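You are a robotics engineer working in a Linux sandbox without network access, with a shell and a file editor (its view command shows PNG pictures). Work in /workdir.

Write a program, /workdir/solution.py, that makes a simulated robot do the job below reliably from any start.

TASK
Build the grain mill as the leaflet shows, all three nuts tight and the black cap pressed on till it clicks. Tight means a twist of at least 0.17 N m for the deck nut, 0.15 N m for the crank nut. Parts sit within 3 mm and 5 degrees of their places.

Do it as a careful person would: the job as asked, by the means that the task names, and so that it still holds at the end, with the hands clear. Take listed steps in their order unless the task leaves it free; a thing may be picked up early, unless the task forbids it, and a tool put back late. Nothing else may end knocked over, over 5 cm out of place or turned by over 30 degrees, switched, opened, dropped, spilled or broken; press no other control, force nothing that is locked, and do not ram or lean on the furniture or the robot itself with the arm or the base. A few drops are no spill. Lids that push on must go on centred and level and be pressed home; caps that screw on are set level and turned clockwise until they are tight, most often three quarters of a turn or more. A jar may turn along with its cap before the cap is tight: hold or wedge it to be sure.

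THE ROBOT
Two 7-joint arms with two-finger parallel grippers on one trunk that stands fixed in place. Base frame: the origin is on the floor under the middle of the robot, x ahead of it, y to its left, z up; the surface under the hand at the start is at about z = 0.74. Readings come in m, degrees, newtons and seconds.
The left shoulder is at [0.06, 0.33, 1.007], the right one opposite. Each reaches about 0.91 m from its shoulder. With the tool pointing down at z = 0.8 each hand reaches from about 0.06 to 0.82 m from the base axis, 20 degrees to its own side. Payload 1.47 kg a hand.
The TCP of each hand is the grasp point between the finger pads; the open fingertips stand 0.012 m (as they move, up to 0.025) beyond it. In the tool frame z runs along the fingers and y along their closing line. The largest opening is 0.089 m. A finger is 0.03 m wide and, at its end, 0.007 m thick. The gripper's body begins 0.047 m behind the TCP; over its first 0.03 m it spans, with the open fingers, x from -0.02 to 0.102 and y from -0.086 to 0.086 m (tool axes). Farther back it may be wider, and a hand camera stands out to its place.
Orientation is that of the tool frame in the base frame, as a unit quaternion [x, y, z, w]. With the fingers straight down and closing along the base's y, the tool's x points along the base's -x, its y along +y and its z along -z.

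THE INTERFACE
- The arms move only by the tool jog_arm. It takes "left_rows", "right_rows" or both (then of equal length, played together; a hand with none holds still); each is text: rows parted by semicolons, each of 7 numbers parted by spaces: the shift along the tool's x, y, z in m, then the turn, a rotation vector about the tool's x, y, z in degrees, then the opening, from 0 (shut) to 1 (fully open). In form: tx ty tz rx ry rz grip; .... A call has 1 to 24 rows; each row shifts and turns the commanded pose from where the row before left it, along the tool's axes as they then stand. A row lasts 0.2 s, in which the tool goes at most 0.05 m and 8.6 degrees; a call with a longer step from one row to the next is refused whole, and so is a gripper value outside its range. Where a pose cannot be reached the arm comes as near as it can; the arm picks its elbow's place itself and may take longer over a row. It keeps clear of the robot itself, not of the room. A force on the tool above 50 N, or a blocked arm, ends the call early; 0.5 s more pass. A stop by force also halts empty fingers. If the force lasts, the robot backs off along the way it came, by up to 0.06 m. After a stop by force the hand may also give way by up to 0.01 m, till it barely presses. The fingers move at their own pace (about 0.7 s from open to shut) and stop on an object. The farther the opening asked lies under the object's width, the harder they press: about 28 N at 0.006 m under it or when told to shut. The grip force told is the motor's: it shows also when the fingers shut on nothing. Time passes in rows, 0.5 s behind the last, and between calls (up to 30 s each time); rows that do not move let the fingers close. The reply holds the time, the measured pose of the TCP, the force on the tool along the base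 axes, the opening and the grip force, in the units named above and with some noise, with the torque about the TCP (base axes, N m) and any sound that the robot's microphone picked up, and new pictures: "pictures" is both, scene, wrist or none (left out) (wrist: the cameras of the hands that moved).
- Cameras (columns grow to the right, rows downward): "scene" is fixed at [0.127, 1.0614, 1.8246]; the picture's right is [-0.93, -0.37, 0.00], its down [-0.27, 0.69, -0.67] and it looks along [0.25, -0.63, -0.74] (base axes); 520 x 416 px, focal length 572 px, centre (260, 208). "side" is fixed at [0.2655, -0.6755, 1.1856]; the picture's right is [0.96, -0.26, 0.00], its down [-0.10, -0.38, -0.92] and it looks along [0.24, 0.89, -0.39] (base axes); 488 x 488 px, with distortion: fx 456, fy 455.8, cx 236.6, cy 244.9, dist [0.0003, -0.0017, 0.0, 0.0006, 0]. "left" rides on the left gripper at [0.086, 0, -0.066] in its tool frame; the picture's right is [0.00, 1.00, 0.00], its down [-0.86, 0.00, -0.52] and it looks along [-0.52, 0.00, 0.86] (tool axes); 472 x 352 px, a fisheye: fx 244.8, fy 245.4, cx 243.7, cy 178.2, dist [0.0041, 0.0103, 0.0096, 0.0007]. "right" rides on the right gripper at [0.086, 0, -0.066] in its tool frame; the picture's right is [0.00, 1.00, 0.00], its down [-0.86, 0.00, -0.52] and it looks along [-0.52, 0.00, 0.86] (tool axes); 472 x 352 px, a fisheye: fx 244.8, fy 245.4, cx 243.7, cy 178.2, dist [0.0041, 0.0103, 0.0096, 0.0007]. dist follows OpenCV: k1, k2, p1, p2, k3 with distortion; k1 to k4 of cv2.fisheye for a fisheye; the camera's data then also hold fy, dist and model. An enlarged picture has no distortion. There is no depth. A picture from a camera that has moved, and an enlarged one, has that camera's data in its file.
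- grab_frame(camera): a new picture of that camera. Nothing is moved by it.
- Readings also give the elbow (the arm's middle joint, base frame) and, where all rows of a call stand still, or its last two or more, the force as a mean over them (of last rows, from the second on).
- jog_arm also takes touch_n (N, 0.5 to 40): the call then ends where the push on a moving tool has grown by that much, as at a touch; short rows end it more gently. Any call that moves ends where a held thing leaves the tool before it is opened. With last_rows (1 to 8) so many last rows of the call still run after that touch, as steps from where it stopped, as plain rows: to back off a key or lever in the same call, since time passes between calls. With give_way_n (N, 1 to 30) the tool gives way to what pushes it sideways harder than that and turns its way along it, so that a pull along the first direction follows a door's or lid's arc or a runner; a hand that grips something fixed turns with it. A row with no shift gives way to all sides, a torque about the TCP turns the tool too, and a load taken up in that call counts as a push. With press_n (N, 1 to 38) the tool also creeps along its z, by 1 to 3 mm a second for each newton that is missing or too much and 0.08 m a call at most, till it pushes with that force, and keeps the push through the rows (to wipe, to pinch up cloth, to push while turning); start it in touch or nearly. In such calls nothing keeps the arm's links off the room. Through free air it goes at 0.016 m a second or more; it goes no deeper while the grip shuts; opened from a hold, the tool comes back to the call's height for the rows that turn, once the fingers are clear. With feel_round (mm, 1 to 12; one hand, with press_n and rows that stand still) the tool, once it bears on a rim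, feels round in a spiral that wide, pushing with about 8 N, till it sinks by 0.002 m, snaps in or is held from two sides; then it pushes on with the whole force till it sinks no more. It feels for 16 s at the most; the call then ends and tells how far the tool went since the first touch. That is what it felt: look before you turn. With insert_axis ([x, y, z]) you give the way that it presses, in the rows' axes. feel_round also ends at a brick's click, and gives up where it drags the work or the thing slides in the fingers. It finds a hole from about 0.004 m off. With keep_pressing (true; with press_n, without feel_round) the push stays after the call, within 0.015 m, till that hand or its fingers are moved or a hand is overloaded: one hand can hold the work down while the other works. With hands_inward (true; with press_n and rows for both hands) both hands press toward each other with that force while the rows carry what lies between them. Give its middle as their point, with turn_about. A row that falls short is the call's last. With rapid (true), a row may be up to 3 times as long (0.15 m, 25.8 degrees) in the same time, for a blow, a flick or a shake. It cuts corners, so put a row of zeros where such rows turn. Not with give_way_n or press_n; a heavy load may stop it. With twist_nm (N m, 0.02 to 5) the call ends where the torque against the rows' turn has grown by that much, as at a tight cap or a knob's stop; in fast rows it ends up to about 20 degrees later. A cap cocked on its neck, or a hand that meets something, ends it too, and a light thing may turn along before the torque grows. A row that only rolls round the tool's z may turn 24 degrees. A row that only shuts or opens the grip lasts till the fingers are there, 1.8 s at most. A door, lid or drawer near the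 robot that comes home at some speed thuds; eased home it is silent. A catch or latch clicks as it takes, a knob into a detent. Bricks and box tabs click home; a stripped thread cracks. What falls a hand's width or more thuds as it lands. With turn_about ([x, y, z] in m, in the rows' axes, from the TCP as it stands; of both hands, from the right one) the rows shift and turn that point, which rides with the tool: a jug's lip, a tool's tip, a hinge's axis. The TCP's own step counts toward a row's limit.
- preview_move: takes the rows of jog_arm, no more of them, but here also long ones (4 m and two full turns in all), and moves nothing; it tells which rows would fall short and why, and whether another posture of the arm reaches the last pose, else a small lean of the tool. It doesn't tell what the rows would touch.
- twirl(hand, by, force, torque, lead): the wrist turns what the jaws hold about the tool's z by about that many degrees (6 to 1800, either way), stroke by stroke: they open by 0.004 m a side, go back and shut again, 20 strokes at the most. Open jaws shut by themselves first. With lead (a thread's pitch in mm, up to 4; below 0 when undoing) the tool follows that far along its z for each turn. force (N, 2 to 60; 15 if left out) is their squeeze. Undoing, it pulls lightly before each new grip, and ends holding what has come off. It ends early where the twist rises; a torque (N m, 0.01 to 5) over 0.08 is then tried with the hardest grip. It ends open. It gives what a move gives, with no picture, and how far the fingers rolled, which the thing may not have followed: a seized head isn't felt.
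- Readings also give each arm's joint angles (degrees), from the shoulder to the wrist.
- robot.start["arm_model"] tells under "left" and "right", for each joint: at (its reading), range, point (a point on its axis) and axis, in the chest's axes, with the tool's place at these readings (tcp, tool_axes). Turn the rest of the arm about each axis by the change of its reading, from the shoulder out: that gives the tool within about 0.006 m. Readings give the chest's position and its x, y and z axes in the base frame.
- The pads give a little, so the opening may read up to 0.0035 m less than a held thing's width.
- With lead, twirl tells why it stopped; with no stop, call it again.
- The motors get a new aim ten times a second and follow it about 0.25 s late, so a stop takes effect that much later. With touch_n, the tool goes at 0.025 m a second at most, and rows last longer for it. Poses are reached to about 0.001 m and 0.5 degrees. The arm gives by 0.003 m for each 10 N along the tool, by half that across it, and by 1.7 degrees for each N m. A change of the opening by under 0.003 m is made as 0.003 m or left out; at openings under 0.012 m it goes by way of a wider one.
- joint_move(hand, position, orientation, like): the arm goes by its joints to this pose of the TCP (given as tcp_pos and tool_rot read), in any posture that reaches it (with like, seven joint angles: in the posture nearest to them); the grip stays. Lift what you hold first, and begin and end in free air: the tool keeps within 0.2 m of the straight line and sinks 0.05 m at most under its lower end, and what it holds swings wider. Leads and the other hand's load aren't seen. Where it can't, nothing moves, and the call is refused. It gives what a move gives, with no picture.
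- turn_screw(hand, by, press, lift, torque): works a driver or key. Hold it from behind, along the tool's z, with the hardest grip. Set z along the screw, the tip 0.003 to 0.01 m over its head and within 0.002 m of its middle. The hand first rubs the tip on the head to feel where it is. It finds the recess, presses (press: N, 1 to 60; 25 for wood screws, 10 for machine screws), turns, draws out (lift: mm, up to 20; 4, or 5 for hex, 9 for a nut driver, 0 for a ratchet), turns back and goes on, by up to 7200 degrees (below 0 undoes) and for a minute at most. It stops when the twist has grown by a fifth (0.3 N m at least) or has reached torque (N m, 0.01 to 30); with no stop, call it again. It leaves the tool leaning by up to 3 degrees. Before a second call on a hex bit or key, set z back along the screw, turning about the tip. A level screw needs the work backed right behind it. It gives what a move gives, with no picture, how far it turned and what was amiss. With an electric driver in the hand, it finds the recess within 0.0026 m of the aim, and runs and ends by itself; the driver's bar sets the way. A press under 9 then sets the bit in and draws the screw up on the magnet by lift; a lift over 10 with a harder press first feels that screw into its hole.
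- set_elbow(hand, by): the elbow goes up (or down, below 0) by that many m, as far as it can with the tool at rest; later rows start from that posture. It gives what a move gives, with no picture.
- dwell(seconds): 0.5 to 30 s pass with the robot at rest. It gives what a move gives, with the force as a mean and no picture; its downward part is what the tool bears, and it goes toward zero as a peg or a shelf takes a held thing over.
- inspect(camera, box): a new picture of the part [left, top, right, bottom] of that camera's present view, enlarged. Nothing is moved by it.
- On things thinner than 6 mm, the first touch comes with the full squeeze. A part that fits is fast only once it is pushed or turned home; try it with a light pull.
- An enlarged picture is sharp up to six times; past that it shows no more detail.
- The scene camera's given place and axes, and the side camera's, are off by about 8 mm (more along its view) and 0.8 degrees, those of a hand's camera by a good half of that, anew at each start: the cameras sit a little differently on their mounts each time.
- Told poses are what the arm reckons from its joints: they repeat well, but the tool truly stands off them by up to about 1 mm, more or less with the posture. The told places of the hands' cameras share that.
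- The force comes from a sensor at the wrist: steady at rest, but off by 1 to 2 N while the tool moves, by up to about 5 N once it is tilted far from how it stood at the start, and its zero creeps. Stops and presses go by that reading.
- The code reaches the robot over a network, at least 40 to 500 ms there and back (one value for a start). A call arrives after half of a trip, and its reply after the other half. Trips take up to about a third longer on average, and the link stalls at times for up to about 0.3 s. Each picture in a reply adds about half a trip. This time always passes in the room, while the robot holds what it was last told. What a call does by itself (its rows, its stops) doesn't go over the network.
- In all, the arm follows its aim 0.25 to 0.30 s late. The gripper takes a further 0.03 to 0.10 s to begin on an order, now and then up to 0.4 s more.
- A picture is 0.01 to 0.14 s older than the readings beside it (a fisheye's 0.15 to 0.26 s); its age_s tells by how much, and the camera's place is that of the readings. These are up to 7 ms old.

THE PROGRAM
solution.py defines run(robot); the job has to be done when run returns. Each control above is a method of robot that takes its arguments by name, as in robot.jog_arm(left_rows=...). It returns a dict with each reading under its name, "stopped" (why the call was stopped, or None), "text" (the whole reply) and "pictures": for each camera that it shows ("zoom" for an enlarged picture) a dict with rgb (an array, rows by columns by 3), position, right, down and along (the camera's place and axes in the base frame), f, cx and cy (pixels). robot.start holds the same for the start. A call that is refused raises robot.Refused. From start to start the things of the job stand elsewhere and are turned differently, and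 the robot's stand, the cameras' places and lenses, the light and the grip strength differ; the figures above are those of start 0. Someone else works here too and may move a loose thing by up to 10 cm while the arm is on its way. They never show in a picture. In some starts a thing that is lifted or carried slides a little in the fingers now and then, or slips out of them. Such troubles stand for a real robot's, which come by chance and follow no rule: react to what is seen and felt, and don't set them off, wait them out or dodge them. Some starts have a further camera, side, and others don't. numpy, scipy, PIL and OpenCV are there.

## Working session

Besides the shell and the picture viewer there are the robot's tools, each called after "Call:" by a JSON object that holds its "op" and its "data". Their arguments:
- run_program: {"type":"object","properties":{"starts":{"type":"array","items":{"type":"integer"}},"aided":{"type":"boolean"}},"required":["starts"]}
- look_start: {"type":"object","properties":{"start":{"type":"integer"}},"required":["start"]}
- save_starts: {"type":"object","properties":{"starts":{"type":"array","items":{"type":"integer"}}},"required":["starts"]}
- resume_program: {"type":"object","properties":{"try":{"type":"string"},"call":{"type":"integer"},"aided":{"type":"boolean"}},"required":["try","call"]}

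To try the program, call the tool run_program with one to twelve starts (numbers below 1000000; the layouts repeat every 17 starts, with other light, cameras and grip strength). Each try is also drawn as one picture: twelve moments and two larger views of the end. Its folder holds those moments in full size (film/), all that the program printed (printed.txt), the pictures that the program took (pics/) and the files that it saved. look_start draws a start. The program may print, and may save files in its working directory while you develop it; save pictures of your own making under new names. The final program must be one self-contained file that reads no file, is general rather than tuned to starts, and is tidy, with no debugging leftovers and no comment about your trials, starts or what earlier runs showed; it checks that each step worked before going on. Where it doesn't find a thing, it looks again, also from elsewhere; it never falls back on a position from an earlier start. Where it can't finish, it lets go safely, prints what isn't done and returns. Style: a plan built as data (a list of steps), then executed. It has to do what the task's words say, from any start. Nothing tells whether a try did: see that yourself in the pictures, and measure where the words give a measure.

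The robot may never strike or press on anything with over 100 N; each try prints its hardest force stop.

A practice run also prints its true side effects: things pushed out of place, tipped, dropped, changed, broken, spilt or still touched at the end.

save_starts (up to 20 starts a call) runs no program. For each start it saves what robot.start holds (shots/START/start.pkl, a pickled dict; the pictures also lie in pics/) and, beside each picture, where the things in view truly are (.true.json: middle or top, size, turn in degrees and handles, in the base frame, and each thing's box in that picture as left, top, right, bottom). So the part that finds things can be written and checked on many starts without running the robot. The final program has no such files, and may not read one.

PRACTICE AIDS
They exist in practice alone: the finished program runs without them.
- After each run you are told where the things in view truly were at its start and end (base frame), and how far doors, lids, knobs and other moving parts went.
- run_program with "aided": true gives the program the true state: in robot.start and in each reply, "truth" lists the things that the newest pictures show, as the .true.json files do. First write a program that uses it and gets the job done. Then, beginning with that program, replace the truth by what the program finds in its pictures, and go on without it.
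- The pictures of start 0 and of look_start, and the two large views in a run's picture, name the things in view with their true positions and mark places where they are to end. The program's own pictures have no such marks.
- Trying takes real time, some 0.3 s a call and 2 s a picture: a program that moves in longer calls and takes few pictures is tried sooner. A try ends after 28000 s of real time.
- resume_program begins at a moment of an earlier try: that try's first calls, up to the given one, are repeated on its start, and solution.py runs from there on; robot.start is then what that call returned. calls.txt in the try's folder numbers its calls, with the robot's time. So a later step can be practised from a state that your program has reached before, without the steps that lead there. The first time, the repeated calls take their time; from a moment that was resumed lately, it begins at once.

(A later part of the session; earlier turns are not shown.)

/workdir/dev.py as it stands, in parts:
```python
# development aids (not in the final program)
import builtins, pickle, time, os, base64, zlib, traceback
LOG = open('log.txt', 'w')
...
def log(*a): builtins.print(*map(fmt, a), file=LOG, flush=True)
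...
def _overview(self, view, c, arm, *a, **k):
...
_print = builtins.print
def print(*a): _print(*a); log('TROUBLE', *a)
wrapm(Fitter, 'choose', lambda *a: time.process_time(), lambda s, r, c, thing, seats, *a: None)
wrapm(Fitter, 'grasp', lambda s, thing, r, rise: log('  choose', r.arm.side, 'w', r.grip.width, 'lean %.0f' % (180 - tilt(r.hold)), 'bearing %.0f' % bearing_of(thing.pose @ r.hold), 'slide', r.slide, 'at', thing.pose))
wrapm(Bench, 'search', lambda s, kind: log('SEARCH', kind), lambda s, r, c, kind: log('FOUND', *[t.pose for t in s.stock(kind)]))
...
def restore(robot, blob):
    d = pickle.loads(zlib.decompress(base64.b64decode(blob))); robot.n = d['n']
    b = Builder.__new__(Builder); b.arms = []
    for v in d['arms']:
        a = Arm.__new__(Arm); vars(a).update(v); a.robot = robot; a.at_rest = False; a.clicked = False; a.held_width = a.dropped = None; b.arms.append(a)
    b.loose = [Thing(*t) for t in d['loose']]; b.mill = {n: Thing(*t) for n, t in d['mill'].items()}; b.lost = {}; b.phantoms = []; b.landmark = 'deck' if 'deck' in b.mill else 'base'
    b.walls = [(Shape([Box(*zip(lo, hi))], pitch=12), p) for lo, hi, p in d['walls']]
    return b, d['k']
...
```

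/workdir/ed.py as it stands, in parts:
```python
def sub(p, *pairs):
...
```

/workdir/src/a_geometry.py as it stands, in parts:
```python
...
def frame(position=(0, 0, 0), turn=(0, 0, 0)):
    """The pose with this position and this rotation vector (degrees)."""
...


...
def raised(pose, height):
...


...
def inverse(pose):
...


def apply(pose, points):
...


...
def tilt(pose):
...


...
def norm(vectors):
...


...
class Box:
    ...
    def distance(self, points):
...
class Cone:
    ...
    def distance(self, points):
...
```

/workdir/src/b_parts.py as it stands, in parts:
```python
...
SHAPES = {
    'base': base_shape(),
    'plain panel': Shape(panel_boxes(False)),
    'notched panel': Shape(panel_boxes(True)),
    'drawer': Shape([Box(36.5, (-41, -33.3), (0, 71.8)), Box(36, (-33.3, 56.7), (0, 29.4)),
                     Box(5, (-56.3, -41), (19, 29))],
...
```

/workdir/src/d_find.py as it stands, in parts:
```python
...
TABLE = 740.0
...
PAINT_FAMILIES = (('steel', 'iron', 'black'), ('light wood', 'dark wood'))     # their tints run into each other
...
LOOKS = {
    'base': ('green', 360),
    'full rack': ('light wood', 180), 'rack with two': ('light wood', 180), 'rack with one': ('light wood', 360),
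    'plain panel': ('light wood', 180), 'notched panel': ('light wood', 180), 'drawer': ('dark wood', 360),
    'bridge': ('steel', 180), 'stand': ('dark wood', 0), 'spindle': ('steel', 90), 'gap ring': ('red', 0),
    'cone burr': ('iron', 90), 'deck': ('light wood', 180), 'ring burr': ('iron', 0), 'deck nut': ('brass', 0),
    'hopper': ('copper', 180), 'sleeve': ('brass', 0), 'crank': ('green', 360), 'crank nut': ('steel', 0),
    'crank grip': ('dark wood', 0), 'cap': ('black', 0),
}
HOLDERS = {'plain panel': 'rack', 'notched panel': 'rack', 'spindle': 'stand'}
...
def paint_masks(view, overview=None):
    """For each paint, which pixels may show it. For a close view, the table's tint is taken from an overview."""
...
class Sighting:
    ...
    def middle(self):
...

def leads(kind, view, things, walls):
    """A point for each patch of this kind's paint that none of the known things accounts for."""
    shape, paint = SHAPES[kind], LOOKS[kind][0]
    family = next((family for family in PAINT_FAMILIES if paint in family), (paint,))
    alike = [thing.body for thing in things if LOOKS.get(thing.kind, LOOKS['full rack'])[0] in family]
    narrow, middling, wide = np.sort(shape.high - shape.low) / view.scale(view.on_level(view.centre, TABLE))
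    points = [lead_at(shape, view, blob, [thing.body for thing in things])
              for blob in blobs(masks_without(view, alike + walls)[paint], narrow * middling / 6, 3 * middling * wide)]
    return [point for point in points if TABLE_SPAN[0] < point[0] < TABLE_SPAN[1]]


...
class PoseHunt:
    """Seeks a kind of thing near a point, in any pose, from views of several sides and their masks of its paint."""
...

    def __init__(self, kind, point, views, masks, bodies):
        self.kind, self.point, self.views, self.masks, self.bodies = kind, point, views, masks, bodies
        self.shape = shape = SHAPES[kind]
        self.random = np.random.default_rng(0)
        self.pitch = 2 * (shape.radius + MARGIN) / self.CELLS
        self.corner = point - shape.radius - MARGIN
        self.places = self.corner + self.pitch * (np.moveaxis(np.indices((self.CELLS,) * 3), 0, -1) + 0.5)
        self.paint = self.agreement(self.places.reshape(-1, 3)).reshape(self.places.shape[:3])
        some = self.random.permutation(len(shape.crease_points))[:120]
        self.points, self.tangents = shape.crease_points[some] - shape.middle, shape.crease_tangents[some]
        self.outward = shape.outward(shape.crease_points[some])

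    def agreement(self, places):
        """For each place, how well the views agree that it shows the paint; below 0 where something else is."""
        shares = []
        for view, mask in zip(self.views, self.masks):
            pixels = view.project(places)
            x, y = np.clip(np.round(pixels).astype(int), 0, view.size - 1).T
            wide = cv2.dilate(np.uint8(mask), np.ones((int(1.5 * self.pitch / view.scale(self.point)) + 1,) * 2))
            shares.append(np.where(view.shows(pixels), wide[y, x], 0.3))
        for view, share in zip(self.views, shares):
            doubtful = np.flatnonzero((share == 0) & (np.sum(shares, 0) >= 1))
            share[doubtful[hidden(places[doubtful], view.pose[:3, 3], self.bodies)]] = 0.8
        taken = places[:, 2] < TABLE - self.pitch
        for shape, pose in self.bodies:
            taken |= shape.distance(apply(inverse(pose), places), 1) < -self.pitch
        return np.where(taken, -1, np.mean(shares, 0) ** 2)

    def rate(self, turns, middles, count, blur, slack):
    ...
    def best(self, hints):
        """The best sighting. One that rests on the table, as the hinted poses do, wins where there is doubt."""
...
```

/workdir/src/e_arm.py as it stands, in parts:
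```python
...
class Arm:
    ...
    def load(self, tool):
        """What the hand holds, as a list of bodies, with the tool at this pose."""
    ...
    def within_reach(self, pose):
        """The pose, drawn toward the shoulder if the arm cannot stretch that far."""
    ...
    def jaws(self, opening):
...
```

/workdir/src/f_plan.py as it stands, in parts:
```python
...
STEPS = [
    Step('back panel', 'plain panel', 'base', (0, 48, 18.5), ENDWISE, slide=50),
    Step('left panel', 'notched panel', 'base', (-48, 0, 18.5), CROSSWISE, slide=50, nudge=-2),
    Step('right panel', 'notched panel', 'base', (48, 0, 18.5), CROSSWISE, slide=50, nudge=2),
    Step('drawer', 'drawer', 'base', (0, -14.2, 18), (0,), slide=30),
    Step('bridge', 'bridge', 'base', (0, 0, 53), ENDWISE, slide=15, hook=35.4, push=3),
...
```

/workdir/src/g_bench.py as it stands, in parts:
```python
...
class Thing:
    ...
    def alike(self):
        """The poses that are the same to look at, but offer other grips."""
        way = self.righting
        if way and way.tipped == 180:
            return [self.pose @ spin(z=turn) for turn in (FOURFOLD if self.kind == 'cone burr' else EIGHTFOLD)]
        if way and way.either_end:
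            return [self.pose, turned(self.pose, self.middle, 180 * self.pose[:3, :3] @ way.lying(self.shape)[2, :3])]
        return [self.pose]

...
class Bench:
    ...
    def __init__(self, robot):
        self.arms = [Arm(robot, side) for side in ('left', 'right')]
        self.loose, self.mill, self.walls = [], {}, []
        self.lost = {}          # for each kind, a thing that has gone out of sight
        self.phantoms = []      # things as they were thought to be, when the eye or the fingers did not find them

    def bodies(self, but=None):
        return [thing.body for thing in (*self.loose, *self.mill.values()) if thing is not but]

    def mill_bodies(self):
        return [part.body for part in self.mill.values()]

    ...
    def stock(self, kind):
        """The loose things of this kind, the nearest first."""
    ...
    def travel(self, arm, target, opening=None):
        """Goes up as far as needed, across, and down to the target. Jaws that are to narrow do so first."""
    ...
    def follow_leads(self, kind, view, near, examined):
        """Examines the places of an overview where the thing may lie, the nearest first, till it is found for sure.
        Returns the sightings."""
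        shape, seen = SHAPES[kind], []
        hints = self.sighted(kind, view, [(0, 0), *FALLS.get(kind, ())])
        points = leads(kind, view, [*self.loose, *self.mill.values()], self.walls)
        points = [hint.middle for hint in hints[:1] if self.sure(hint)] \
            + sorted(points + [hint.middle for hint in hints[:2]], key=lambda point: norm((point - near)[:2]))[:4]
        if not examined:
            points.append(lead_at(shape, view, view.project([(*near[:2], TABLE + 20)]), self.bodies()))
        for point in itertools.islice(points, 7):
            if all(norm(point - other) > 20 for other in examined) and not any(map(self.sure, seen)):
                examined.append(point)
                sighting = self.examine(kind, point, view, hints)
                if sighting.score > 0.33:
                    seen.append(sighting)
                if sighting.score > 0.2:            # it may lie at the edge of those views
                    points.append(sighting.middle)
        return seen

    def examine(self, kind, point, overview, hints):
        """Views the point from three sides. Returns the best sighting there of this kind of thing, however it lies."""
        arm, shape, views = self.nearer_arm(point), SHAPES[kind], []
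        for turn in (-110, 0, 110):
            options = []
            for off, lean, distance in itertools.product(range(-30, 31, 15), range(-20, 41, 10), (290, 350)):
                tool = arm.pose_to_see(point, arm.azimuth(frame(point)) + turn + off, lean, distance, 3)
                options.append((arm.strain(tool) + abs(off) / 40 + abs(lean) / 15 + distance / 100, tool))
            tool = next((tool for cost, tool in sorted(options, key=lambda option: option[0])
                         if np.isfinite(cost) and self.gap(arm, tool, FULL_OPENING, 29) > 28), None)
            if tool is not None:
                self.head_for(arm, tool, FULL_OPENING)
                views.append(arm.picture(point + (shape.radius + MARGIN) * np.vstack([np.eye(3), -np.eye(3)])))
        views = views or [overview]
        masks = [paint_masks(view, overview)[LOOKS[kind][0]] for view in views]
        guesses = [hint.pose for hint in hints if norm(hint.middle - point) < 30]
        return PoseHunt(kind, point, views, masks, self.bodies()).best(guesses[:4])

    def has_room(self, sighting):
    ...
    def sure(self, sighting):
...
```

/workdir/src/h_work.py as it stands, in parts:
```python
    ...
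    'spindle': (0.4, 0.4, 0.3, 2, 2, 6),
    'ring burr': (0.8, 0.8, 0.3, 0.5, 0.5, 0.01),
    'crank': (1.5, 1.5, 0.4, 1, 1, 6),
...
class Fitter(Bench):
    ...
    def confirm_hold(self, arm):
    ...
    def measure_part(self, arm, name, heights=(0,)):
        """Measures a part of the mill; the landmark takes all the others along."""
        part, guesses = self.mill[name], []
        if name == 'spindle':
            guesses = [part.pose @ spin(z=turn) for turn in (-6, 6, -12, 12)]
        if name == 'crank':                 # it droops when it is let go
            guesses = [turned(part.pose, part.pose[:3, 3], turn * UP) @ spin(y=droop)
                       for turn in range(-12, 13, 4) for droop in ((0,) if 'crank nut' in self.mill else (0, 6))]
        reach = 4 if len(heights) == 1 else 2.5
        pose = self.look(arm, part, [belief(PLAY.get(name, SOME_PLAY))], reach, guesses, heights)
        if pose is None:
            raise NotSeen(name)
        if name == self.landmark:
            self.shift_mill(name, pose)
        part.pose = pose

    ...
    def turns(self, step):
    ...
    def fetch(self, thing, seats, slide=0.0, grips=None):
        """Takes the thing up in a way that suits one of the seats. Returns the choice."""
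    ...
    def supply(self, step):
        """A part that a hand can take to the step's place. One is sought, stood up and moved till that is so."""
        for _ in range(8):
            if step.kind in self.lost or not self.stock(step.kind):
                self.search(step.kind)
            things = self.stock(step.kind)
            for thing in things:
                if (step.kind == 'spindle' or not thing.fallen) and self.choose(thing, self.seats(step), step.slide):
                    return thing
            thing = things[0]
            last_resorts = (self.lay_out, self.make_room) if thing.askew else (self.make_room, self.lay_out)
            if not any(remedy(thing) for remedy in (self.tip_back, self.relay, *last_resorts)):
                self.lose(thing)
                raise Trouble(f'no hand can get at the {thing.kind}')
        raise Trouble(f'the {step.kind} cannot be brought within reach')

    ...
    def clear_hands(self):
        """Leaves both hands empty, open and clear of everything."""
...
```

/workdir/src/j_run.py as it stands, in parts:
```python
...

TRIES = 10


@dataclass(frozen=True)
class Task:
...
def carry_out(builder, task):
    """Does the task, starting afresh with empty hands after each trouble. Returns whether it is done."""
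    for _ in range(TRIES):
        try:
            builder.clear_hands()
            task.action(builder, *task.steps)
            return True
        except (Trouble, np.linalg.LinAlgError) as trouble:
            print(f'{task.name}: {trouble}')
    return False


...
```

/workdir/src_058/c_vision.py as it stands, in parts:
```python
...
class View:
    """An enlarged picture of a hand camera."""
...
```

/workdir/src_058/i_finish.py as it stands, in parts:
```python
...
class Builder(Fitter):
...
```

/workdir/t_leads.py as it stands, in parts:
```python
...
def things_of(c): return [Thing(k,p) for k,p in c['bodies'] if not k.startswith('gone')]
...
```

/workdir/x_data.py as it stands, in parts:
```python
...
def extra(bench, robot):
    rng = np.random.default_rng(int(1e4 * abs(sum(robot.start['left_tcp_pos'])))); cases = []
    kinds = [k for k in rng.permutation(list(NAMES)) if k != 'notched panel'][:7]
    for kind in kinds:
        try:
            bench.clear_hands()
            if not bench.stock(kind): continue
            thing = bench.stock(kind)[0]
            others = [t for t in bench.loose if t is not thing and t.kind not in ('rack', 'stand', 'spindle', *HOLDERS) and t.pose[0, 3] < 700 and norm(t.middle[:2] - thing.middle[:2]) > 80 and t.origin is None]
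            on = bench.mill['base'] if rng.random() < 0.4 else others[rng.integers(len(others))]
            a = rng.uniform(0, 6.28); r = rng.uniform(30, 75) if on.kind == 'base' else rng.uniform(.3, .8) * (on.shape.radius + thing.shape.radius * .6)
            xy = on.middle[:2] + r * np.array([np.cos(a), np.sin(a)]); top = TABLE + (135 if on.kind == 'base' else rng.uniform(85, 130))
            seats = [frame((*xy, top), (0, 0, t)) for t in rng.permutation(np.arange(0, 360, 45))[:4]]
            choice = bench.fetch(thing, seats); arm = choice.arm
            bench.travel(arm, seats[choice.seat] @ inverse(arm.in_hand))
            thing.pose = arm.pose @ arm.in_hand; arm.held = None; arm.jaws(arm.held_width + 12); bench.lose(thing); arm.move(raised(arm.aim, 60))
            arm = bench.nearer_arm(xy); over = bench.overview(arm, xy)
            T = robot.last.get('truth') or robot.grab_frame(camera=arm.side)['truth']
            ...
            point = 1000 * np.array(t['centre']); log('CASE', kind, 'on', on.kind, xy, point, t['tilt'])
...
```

View /workdir/v/m.png

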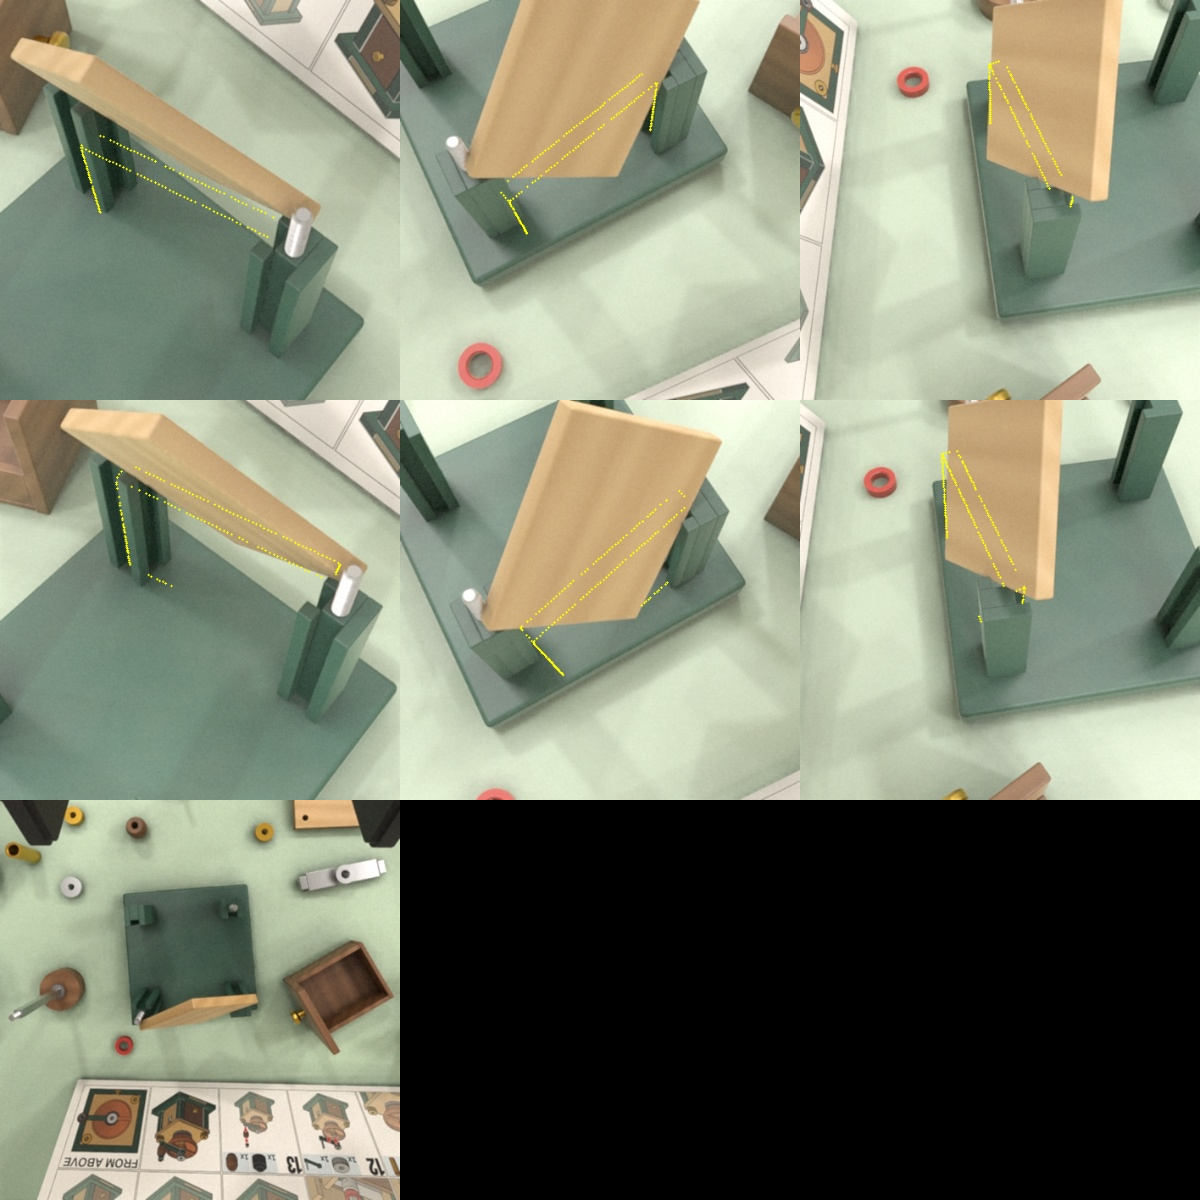

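```bash
cd /workdir && cat t_hunt.py; ls runs/062_start46/pics | head -8; grep -n "inspect" runs/062_start46/calls.txt | head -8; sed -n 1,40p src/c_vision.py
```

```text
import sys; ARGS=sys.argv[1:]; sys.argv=sys.argv[:1]
exec(open('t_leads.py').read())
FALSE='false' in ARGS; ARGS=[a for a in ARGS if a!='false']
def painted(shape,pose,views,masks,bodies):
    out=[]
    for v,m in zip(views,masks):
        pts=visible_edges(shape,pose,v,bodies,300)[0]
        x,y=np.round(v.project(apply(pose,pts))).astype(int).T
        out+=list(cv2.dilate(np.uint8(m),np.ones((7,7)))[y,x])
    return np.mean(out) if out else 0
def test(i):
    c=CASES[i]; views=[unpack(v[0]) for v in c['views']]; over=unpack(c['over']); t0=time.time(); kind=c['kind']
    true=1000*np.array(c['truth']['centre']); drop=apply(c['drop'],SHAPES[kind].middle); bodies=bodies_of(c)
    L=leads(kind,over,things_of(c),walls_of(c))+[lead_at(SHAPES[kind],over,over.project([(*drop[:2],TABLE+20)]),bodies)]
    point=min(L,key=lambda p:norm(p-true))
    if norm(point-true)>80: point=true
    if FALSE:
        fam=next((f for f in PAINT_FAMILIES if LOOKS[kind][0] in f),(LOOKS[kind][0],))
        ks=[k for k in RIGHTINGS if k!=kind and LOOKS[k][0] in fam and SHAPES[k].radius<SHAPES[kind].radius+15 and 'panel' not in k] if i%2 else []
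        ks=ks or [k for k in RIGHTINGS if k!=kind and SHAPES[k].radius<SHAPES[kind].radius+15]
        kind=ks[i//2%len(ks)]
    shape=SHAPES[kind]; masks=[paint_masks(v,over)[LOOKS[kind][0]] for v in views]
    seen=[s for m in (paint_masks(over),masks_without(over,bodies)) for fall in [(0,0)]+FALLS.get(kind,[]) for s in sightings(kind,over,m,*fall) if s.score>.3 and norm(apply(s.pose,shape.middle)-point)<30]
    r=PoseHunt(kind,point,views,masks,bodies).best([s.pose for s in sorted(seen,key=lambda s:-s.score)[:4]]); pose,score,spread=r.pose,r.score,r.spread; paint=1; raw=pose
    err=norm(apply(pose,shape.middle)-true); tt=c['truth']['tilt']; tt=min(tt,180-tt) if kind in REVERSIBLE else tt
    ok=err<4 and abs(tilt(pose)-tt)<5
    return i,ok,'%d %s%s lead %.0f err %.1f tilt %.0f/%d z %.0f score %.2f paint %.2f %s hints %d'%(i,kind,' on '+c['kind'] if FALSE else '',norm(point-true),err,tilt(pose),tt,true[2],score,paint,'askew' if spread is ASKEW else 'FLAT',len(seen)),pose,spread,score,paint,raw
import multiprocessing as mp
idx=[int(a) for a in ARGS] or range(len(CASES))
import __main__; __main__.test=test; test.__module__='__main__'
with mp.get_context('fork').Pool(2) as p: R=p.map(test,idx,1)
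for r in R:
    if (r[5]>.38 if FALSE else not r[1] or r[5]<.52 or (r[4]==ASKEW and abs(apply(r[3],SHAPES[CASES[r[0]]['kind']].sparse)[:,2].min()-TABLE)<4 and tilt(r[3])%90<8)) or ARGS: print(r[2])
print(sum(r[1] for r in R),'of',len(R),'flat',sum(r[4]==STANDING for r in R))
if not FALSE and not ARGS: pickle.dump({r[0]:r[1:] for r in R},open('hunt.pkl','wb'))
1011_zoom.json
1011_zoom.png
1024_zoom.json
1024_zoom.png
102_zoom.json
102_zoom.png
1039_zoom.json
1039_zoom.png
5:5 11.1 s inspect
9:9 16.2 s inspect
13:13 23.1 s inspect
17:17 30.6 s inspect
21:21 37.0 s inspect
25:25 44.1 s inspect
29:29 49.1 s inspect
33:33 54.5 s inspect


# ----------------------------------------------------------------------------
# Pictures, and fitting a shape's edges to them
# ----------------------------------------------------------------------------

SWELL = 0.15    # how much fatter or thinner a thing may look all round
RAY_STEPS = np.concatenate([np.arange(0.6, 6, 0.9), np.arange(6, 40, 2.0), np.arange(40, 150, 3.5)])


def told_pose(picture):
    pose = frame(1000 * np.asarray(picture['position']))
    pose[:3, :3] = Rotation.from_matrix(np.stack([picture[axis] for axis in ('right', 'down', 'along')], 1)).as_matrix()
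    return pose


class View:
    """An enlarged picture of a hand camera."""

    def __init__(self, picture, tool, mount, opening):
        self.tool, self.pose, self.opening = tool, tool @ mount, opening
        self.focal = float(picture['f'])
        self.centre = np.array([picture['cx'], picture['cy']], float) - 0.5
        self.rgb = picture['rgb']
        self.size = np.array(self.rgb.shape[1::-1])
        tones = cv2.GaussianBlur(np.sqrt(self.rgb.astype(np.float32) + 6), (0, 0), 1.0)
        self.slopes = [cv2.Sobel(tones, cv2.CV_32F, *order, scale=1 / 8) for order in ((1, 0), (0, 1))]
        self.noise = max(float(np.percentile(norm(self.slopes[0][::3, ::3]), 35)), 0.006)
        self._edge_maps = {}

    def pixels(self, in_camera):
        return in_camera[..., :2] / np.maximum(in_camera[..., 2:], 1.0) * self.focal + self.centre

    def project(self, points):
        return self.pixels(apply(inverse(self.pose), points))

    def shows(self, pixels, border=2):
        return np.all((pixels > border) & (pixels < self.size - 1 - border), -1)

    def on_level(self, pixels, z):
```

```bash
cd /workdir && export OMP_NUM_THREADS=1 OPENBLAS_NUM_THREADS=1 && python - <<'E'
from ed import *
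sub('src/d_find.py', '''def leads(kind, view, things, walls):
    """A point for each patch of this kind's paint that none of the known things accounts for."""
    shape, paint = SHAPES[kind], LOOKS[kind][0]
    family = next((family for family in PAINT_FAMILIES if paint in family), (paint,))
    alike = [thing.body for thing in things if LOOKS.get(thing.kind, LOOKS['full rack'])[0] in family]
''', '''def same_paint(*kinds):
    paints = {LOOKS.get(kind, LOOKS['full rack'])[0] for kind in kinds}
    return len(paints) == 1 or any(paints.issubset(family) for family in PAINT_FAMILIES)


def leads(kind, view, things, walls):
    """A point for each patch of this kind's paint that none of the known things accounts for."""
    shape, paint = SHAPES[kind], LOOKS[kind][0]
    alike = [thing.body for thing in things if same_paint(kind, thing.kind)]
''',
'''    def __init__(self, kind, point, views, masks, bodies):
        self.kind, self.point, self.views, self.masks, self.bodies = kind, point, views, masks, bodies
''', '''    def __init__(self, kind, point, views, masks, things):
        self.kind, self.point, self.views, self.masks, self.things = kind, point, views, masks, things
        self.bodies = [thing.body for thing in things]
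''',
'''        for shape, pose in self.bodies:
            taken |= shape.distance(apply(inverse(pose), places), 1) < -self.pitch
        return np.where(taken, -1, np.mean(shares, 0) ** 2)
''', '''        for thing in self.things:
            margin = 2.5 if same_paint(self.kind, thing.kind) else -self.pitch
            taken |= thing.shape.distance(apply(inverse(thing.pose), places), 3) < margin
        return np.where(taken, -1, np.mean(shares, 0) ** 2)

    @property
    def heart(self):
        """The middle of the paint that the views agree on."""
        return np.average(self.places.reshape(-1, 3), 0, np.maximum(self.paint.ravel(), 0) ** 4 + 1e-12)
''')
sub('src/g_bench.py', '''        guesses = [hint.pose for hint in hints if norm(hint.middle - point) < 30]
        return PoseHunt(kind, point, views, masks, self.bodies()).best(guesses[:4])
''', '''        hunt = PoseHunt(kind, point, views, masks, self.things())
        seen = [hunt.best([hint.pose for hint in hints if norm(hint.middle - point) < 30][:4])]
        if not self.sure(seen[0]) and norm(hunt.heart - point) > 20:
            seen.append(PoseHunt(kind, hunt.heart, views, masks, self.things()).best([]))
        return max(seen, key=lambda sighting: sighting.score)
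''', '''    def bodies(self, but=None):
        return [thing.body for thing in (*self.loose, *self.mill.values()) if thing is not but]
''', '''    def things(self):
        return [*self.loose, *self.mill.values()]

    def bodies(self, but=None):
        return [thing.body for thing in self.things() if thing is not but]
''', "leads(kind, view, [*self.loose, *self.mill.values()], self.walls)", "leads(kind, view, self.things(), self.walls)")
sub('t_hunt.py', "PoseHunt(kind,point,views,masks,bodies)", "PoseHunt(kind,point,views,masks,things_of(c))")
E
cat > t_62.py <<'E'
import glob, pickle, json, re, time, sys
exec(''.join(open(f).read() for f in sorted(glob.glob('src/[a-j]_*.py'))))
R='runs/062_start46/'; V=pickle.load(open(R+'views.pkl','rb')); d=pickle.load(open('runs/056_start46/state_0.pkl','rb'))
things=[Thing(*t) for t in d['loose'] if t[0]!='plain panel']+[Thing(*t) for t in d['mill'].values()]
pics=sorted(glob.glob(R+'pics/*_zoom.png'), key=lambda f:int(f.split('/')[-1].split('_')[0]))
def view(n):
    v=V[n]; f=R+'pics/%03d_zoom.png'%n
    return View(dict(rgb=cv2.imread(f)[:,:,::-1].copy(),f=v['f'],cx=v['cx'],cy=v['cy']),v['tool'],v['mount'],v['opening'])
overs=sorted(int(f.split('/o')[-1][:4]) for f in glob.glob(R+'o*_overview.jpg'))
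def test(m):
    n=int(m[0]); point=np.array([float(x) for x in m[1].split()]); ns=[k for k in sorted(V) if k<=n and k not in overs][-3:]
    over=view(max(k for k in overs if k<n)); views=[view(k) for k in ns]; kind='plain panel'
    masks=[paint_masks(v,over)[LOOKS[kind][0]] for v in views]; out=''
    for _ in range(2):
        h=PoseHunt(kind,point,views,masks,things); r=h.best([]); out+=' | %s tilt %.0f %.2f heart %s'%(r.middle.round(),tilt(r.pose),r.score,h.heart.round())
        if norm(h.heart-point)<20 or r.score>.46: break
        point=h.heart
    return n,out
import multiprocessing as mp
M=re.findall(r'EXAMINED #(\d+) plain panel \[([^\]]*)\]',open(R+'log.txt').read())
with mp.get_context('fork').Pool(2) as p:
    for r in p.map(test,[m for m in M if int(m[0]) in (92,102,134,144,154,225,264,301)],1): print(*r)
E
time python t_62.py
```

```text
[ WARN:0@0.489] global loadsave.cpp:275 findDecoder imread_('runs/062_start46/pics/080_zoom.png'): can't open/read file: check file path/integrity
[ WARN:0@0.489] global loadsave.cpp:275 findDecoder imread_('runs/062_start46/pics/080_zoom.png'): can't open/read file: check file path/integrity
[ WARN:0@0.491] global loadsave.cpp:275 findDecoder imread_('runs/062_start46/pics/122_zoom.png'): can't open/read file: check file path/integrity
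[ WARN:0@0.492] global loadsave.cpp:275 findDecoder imread_('runs/062_start46/pics/122_zoom.png'): can't open/read file: check file path/integrity
[ WARN:0@0.492] global loadsave.cpp:275 findDecoder imread_('runs/062_start46/pics/122_zoom.png'): can't open/read file: check file path/integrity
[ WARN:0@0.493] global loadsave.cpp:275 findDecoder imread_('runs/062_start46/pics/215_zoom.png'): can't open/read file: check file path/integrity
[ WARN:0@0.493] global loadsave.cpp:275 findDecoder imread_('runs/062_start46/pics/230_zoom.png'): can't open/read file: check file path/integrity
[ WARN:0@0.493] global loadsave.cpp:275 findDecoder imread_('runs/062_start46/pics/267_zoom.png'): can't open/read file: check file path/integrity
multiprocessing.pool.RemoteTraceback: 
"""
Traceback (most recent call last):
  File "/workdir/t_62.py", line 12, in test
    over=view(max(k for k in overs if k<n)); views=[view(k) for k in ns]; kind='plain panel'
  File "/workdir/t_62.py", line 8, in view
    return View(dict(rgb=cv2.imread(f)[:,:,::-1].copy(),f=v['f'],cx=v['cx'],cy=v['cy']),v['tool'],v['mount'],v['opening'])
                         ~~~~~~~~~~~~~^^^^^^^^^^
TypeError: 'NoneType' object is not subscriptable
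"""

The above exception was the direct cause of the following exception:

Traceback (most recent call last):
  File "/workdir/t_62.py", line 22, in <module>
    for r in p.map(test,[m for m in M if int(m[0]) in (92,102,134,144,154,225,264,301)],1): print(*r)
             ~~~~~^^^^^^^^^^^^^^^^^^^^^^^^^^^^^^^^^^^^^^^^^^^^^^^^^^^^^^^^^^^^^^^^^^^^^^^^
TypeError: 'NoneType' object is not subscriptable

real	0m0.754s
user	0m0.604s
sys	0m0.088s
```

```bash
cd /workdir && export OMP_NUM_THREADS=1 OPENBLAS_NUM_THREADS=1 && ls runs/062_start46/pics/*.png | sed 's/.*\///; s/_zoom.png//' | sort -n | head -40 | tr '\n' ' '; python -c "
import pickle; V=pickle.load(open('runs/062_start46/views.pkl','rb')); print(sorted(V)[:30])"; cat runs/062_start46/pics/102_zoom.json | head -c 600
```

```text
102 107 111 116 121 124 128 134 139 142 146 152 156 160 165 170 173 176 181 184 187 192 195 198 204 207 210 216 220 224 227 231 235 238 242 246 249 254 259 262 [80, 84, 87, 92, 96, 99, 102, 107, 111, 114, 117, 122, 126, 129, 134, 138, 141, 144, 148, 151, 154, 158, 161, 164, 169, 172, 175, 180, 184, 187]
{"position": [0.576, 0.0566, 1.1803], "right": [-0.0, -1.0, 0.0054], "down": [-0.9998, 0.0001, 0.0196], "along": [-0.0196, -0.0054, -0.9998], "f": 418.3, "cx": 238.8, "cy": 353.4, "age_s": 0.215}
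```

```bash
cd /workdir && export OMP_NUM_THREADS=1 OPENBLAS_NUM_THREADS=1 && sed -i "s|f=R+'pics/%03d_zoom.png'%n|f=pics[v['k']]|" t_62.py && time python t_62.py
```

```text
92  | [670.  46. 776.] tilt 0 0.23 heart [663.  44. 814.] | [666.  49. 849.] tilt 51 0.66 heart [662.  44. 818.]
102  | [674.  50. 775.] tilt 1 0.27 heart [662.  45. 815.] | [666.  49. 849.] tilt 51 0.69 heart [661.  46. 822.]
134  | [670.  50. 796.] tilt 7 0.26 heart [663.  42. 815.] | [666.  49. 849.] tilt 51 0.65 heart [662.  43. 819.]
144  | [673. 200. 789.] tilt 82 0.20 heart [667. 188. 789.] | [669. 213. 779.] tilt 61 0.30 heart [667. 196. 783.]
154  | [545. 351. 746.] tilt 91 0.46 heart [579. 339. 767.] | [545. 360. 747.] tilt 89 0.41 heart [584. 344. 768.]
225  | [684. 354. 773.] tilt 89 0.36 heart [695. 348. 785.] | [684. 354. 773.] tilt 89 0.36 heart [696. 347. 788.]
264  | [682. 348. 771.] tilt 86 0.32 heart [688. 347. 791.]
301  | [684. 353. 772.] tilt 90 0.38 heart [689. 347. 790.]
real	0m49.152s
user	1m28.532s
sys	0m4.543s
```

```bash
cd /workdir && export OMP_NUM_THREADS=1 OPENBLAS_NUM_THREADS=1 && python - <<'E'
from ed import *
sub('src/g_bench.py', '''when the eye or the fingers did not find them
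''', '''when the eye or the fingers did not find them
        self.due = np.inf       # the time by which the present task has to be done

    @property
    def clock(self):
        return max(arm.reply['clock'] for arm in self.arms)
''')
sub('src/h_work.py', '''        for _ in range(8):
            if step.kind in self.lost''', '''        for _ in range(8):
            if self.clock > self.due:
                break
            if step.kind in self.lost''')
sub('src/j_run.py', '''TRIES = 10
''', '''TRIES = 10
PATIENCE = 1000.0       # seconds for all tries at one task
''', '''    for _ in range(TRIES):
''', '''    builder.due = builder.clock + PATIENCE
    for _ in range(TRIES):
''', '''        except (Trouble, np.linalg.LinAlgError) as trouble:
            print(f'{task.name}: {trouble}')
''', '''        except (Trouble, ValueError) as trouble:        # the latter: a fit that had nothing to go on
            print(f'{task.name}: {trouble}')
        if builder.clock > builder.due:
            break
''')
sub('dev.py', "a.held_width = a.dropped = None;", "a.held_width = a.dropped = None; a.reply = robot.start;", "b.phantoms = [];", "b.phantoms = []; b.due = np.inf;",
"def print(*a): _print(*a); log('TROUBLE', *a)", """def print(*a):
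    _print(*a); log('TROUBLE', *a)
    if isinstance(sys.exc_info()[1], ValueError): log(traceback.format_exc()[-900:])""", "import builtins,", "import sys, builtins,")
E
cat > x_force.py <<'E'

PATIENCE = 420
KINDS = ['drawer', 'bridge', 'spindle', 'gap ring', 'cone burr', 'sleeve', 'deck', 'ring burr', 'hopper', 'crank', 'crank grip', 'deck nut', 'crank nut', 'cap', 'ring burr', 'hopper', 'crank', 'cone burr']
def force(bench, kind, rng):
    thing = bench.stock(kind)[0]
    others = sorted((t for t in bench.loose if t is not thing and t.kind not in ('rack', 'stand', *HOLDERS) and t.pose[0, 3] < 720 and t.origin is None), key=lambda t: norm(t.middle - thing.middle))
    a = rng.uniform(0, 6.28); way = np.array([np.cos(a), np.sin(a)])
    if kind == 'plain panel': xy, top = bench.mill['base'].middle[:2] + rng.uniform(40, 75) * way, 155
    elif rng.random() < 0.6:
        on = others[rng.integers(3)]; xy, top = on.middle[:2] + rng.uniform(.3, .8) * (on.shape.radius + thing.shape.radius * .6) * way, rng.uniform(90, 150)
    else: xy, top = thing.middle[:2] + 20 * way, rng.uniform(120, 220)
    seats = [frame((*xy, TABLE + top), (0, 0, t)) for t in rng.permutation(np.arange(0, 360, 45))[:4]]
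    choice = bench.fetch(thing, seats); arm = choice.arm
    bench.travel(arm, seats[choice.seat] @ inverse(arm.in_hand))
    arm.dropped, arm.held = thing, None; arm.jaws(arm.held_width + 7)
def recover(bench, step):
    step = replace(step, turns=bench.turns(step))
    thing = bench.supply(step); choice = bench.fetch(thing, bench.seats(step), step.slide)
    log('  held as', choice.arm.held.pose)
    if step.kind == 'spindle' and choice.arm.held.fallen:
        bench.travel(choice.arm, choice.arm.within_reach(raised(bench.seats(step)[choice.seat], 110) @ inverse(choice.arm.in_hand))); bench.confirm_hold(choice.arm)
def extra(bench, robot):
    rng = np.random.default_rng(int(1e4 * abs(sum(robot.start['left_tcp_pos']))) + 1); real = bench.mill
    kinds = ['plain panel'] * int(rng.random() < 0.5) + list(dict.fromkeys(rng.permutation(KINDS).tolist()))
    for kind in kinds:
        if robot.n > 330: break
        step = next(s for s in STEPS if s.kind == kind); n = robot.n
        log('TEST', kind, '#%d' % n); bench.mill = real
        try:
            bench.clear_hands()
            if not bench.stock(kind): continue
            force(bench, kind, rng); bench.clear_hands()
        except (Trouble, IndexError, ValueError) as e: log('RESULT', kind, 'no drop', e); continue
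        n = robot.n
        if kind == 'plain panel': ok = carry_out(bench, Task('fit it', Builder.fit, (step,)))
        else: ok = carry_out(bench, Task('recover ' + kind, recover, (step,)))
        log('RESULT', kind, ok, robot.n - n)
    bench.clear_hands()
E
python build.py -1 x_force.py; (time timeout 200 python t_hunt.py 0 1 2 3 4 5 6 7 8 9 10 11 12 13) 2>&1 | tail -20
```

```text
0 ring burr lead 5 err 0.8 tilt 0/0 z 753 score 0.66 paint 1.00 FLAT hints 0
1 crank lead 24 err 0.2 tilt 97/97 z 758 score 0.56 paint 1.00 askew hints 4
2 gap ring lead 4 err 0.4 tilt 90/90 z 750 score 0.60 paint 1.00 FLAT hints 8
3 drawer lead 33 err 0.3 tilt 6/0 z 788 score 0.41 paint 1.00 askew hints 1
4 cone burr lead 3 err 0.7 tilt 180/180 z 751 score 0.63 paint 1.00 FLAT hints 8
5 spindle lead 21 err 0.6 tilt 93/93 z 764 score 0.54 paint 1.00 askew hints 0
6 crank grip lead 6 err 0.5 tilt 0/0 z 755 score 0.64 paint 1.00 FLAT hints 6
7 spindle lead 19 err 1.2 tilt 93/93 z 746 score 0.60 paint 1.00 FLAT hints 8
8 sleeve lead 14 err 0.8 tilt 0/0 z 765 score 0.73 paint 1.00 FLAT hints 2
9 crank lead 7 err 1.0 tilt 0/0 z 784 score 0.60 paint 1.00 askew hints 0
10 cone burr lead 5 err 1.4 tilt 0/0 z 768 score 0.64 paint 1.00 askew hints 0
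11 drawer lead 18 err 0.8 tilt 0/0 z 788 score 0.66 paint 1.00 FLAT hints 8
12 cone burr lead 1 err 1.2 tilt 3/3 z 762 score 0.64 paint 1.00 askew hints 8
13 hopper lead 12 err 1.1 tilt 27/26 z 770 score 0.65 paint 1.00 askew hints 0
13 of 14 flat 7

real	1m8.930s
user	2m11.693s
sys	0m3.691s
```

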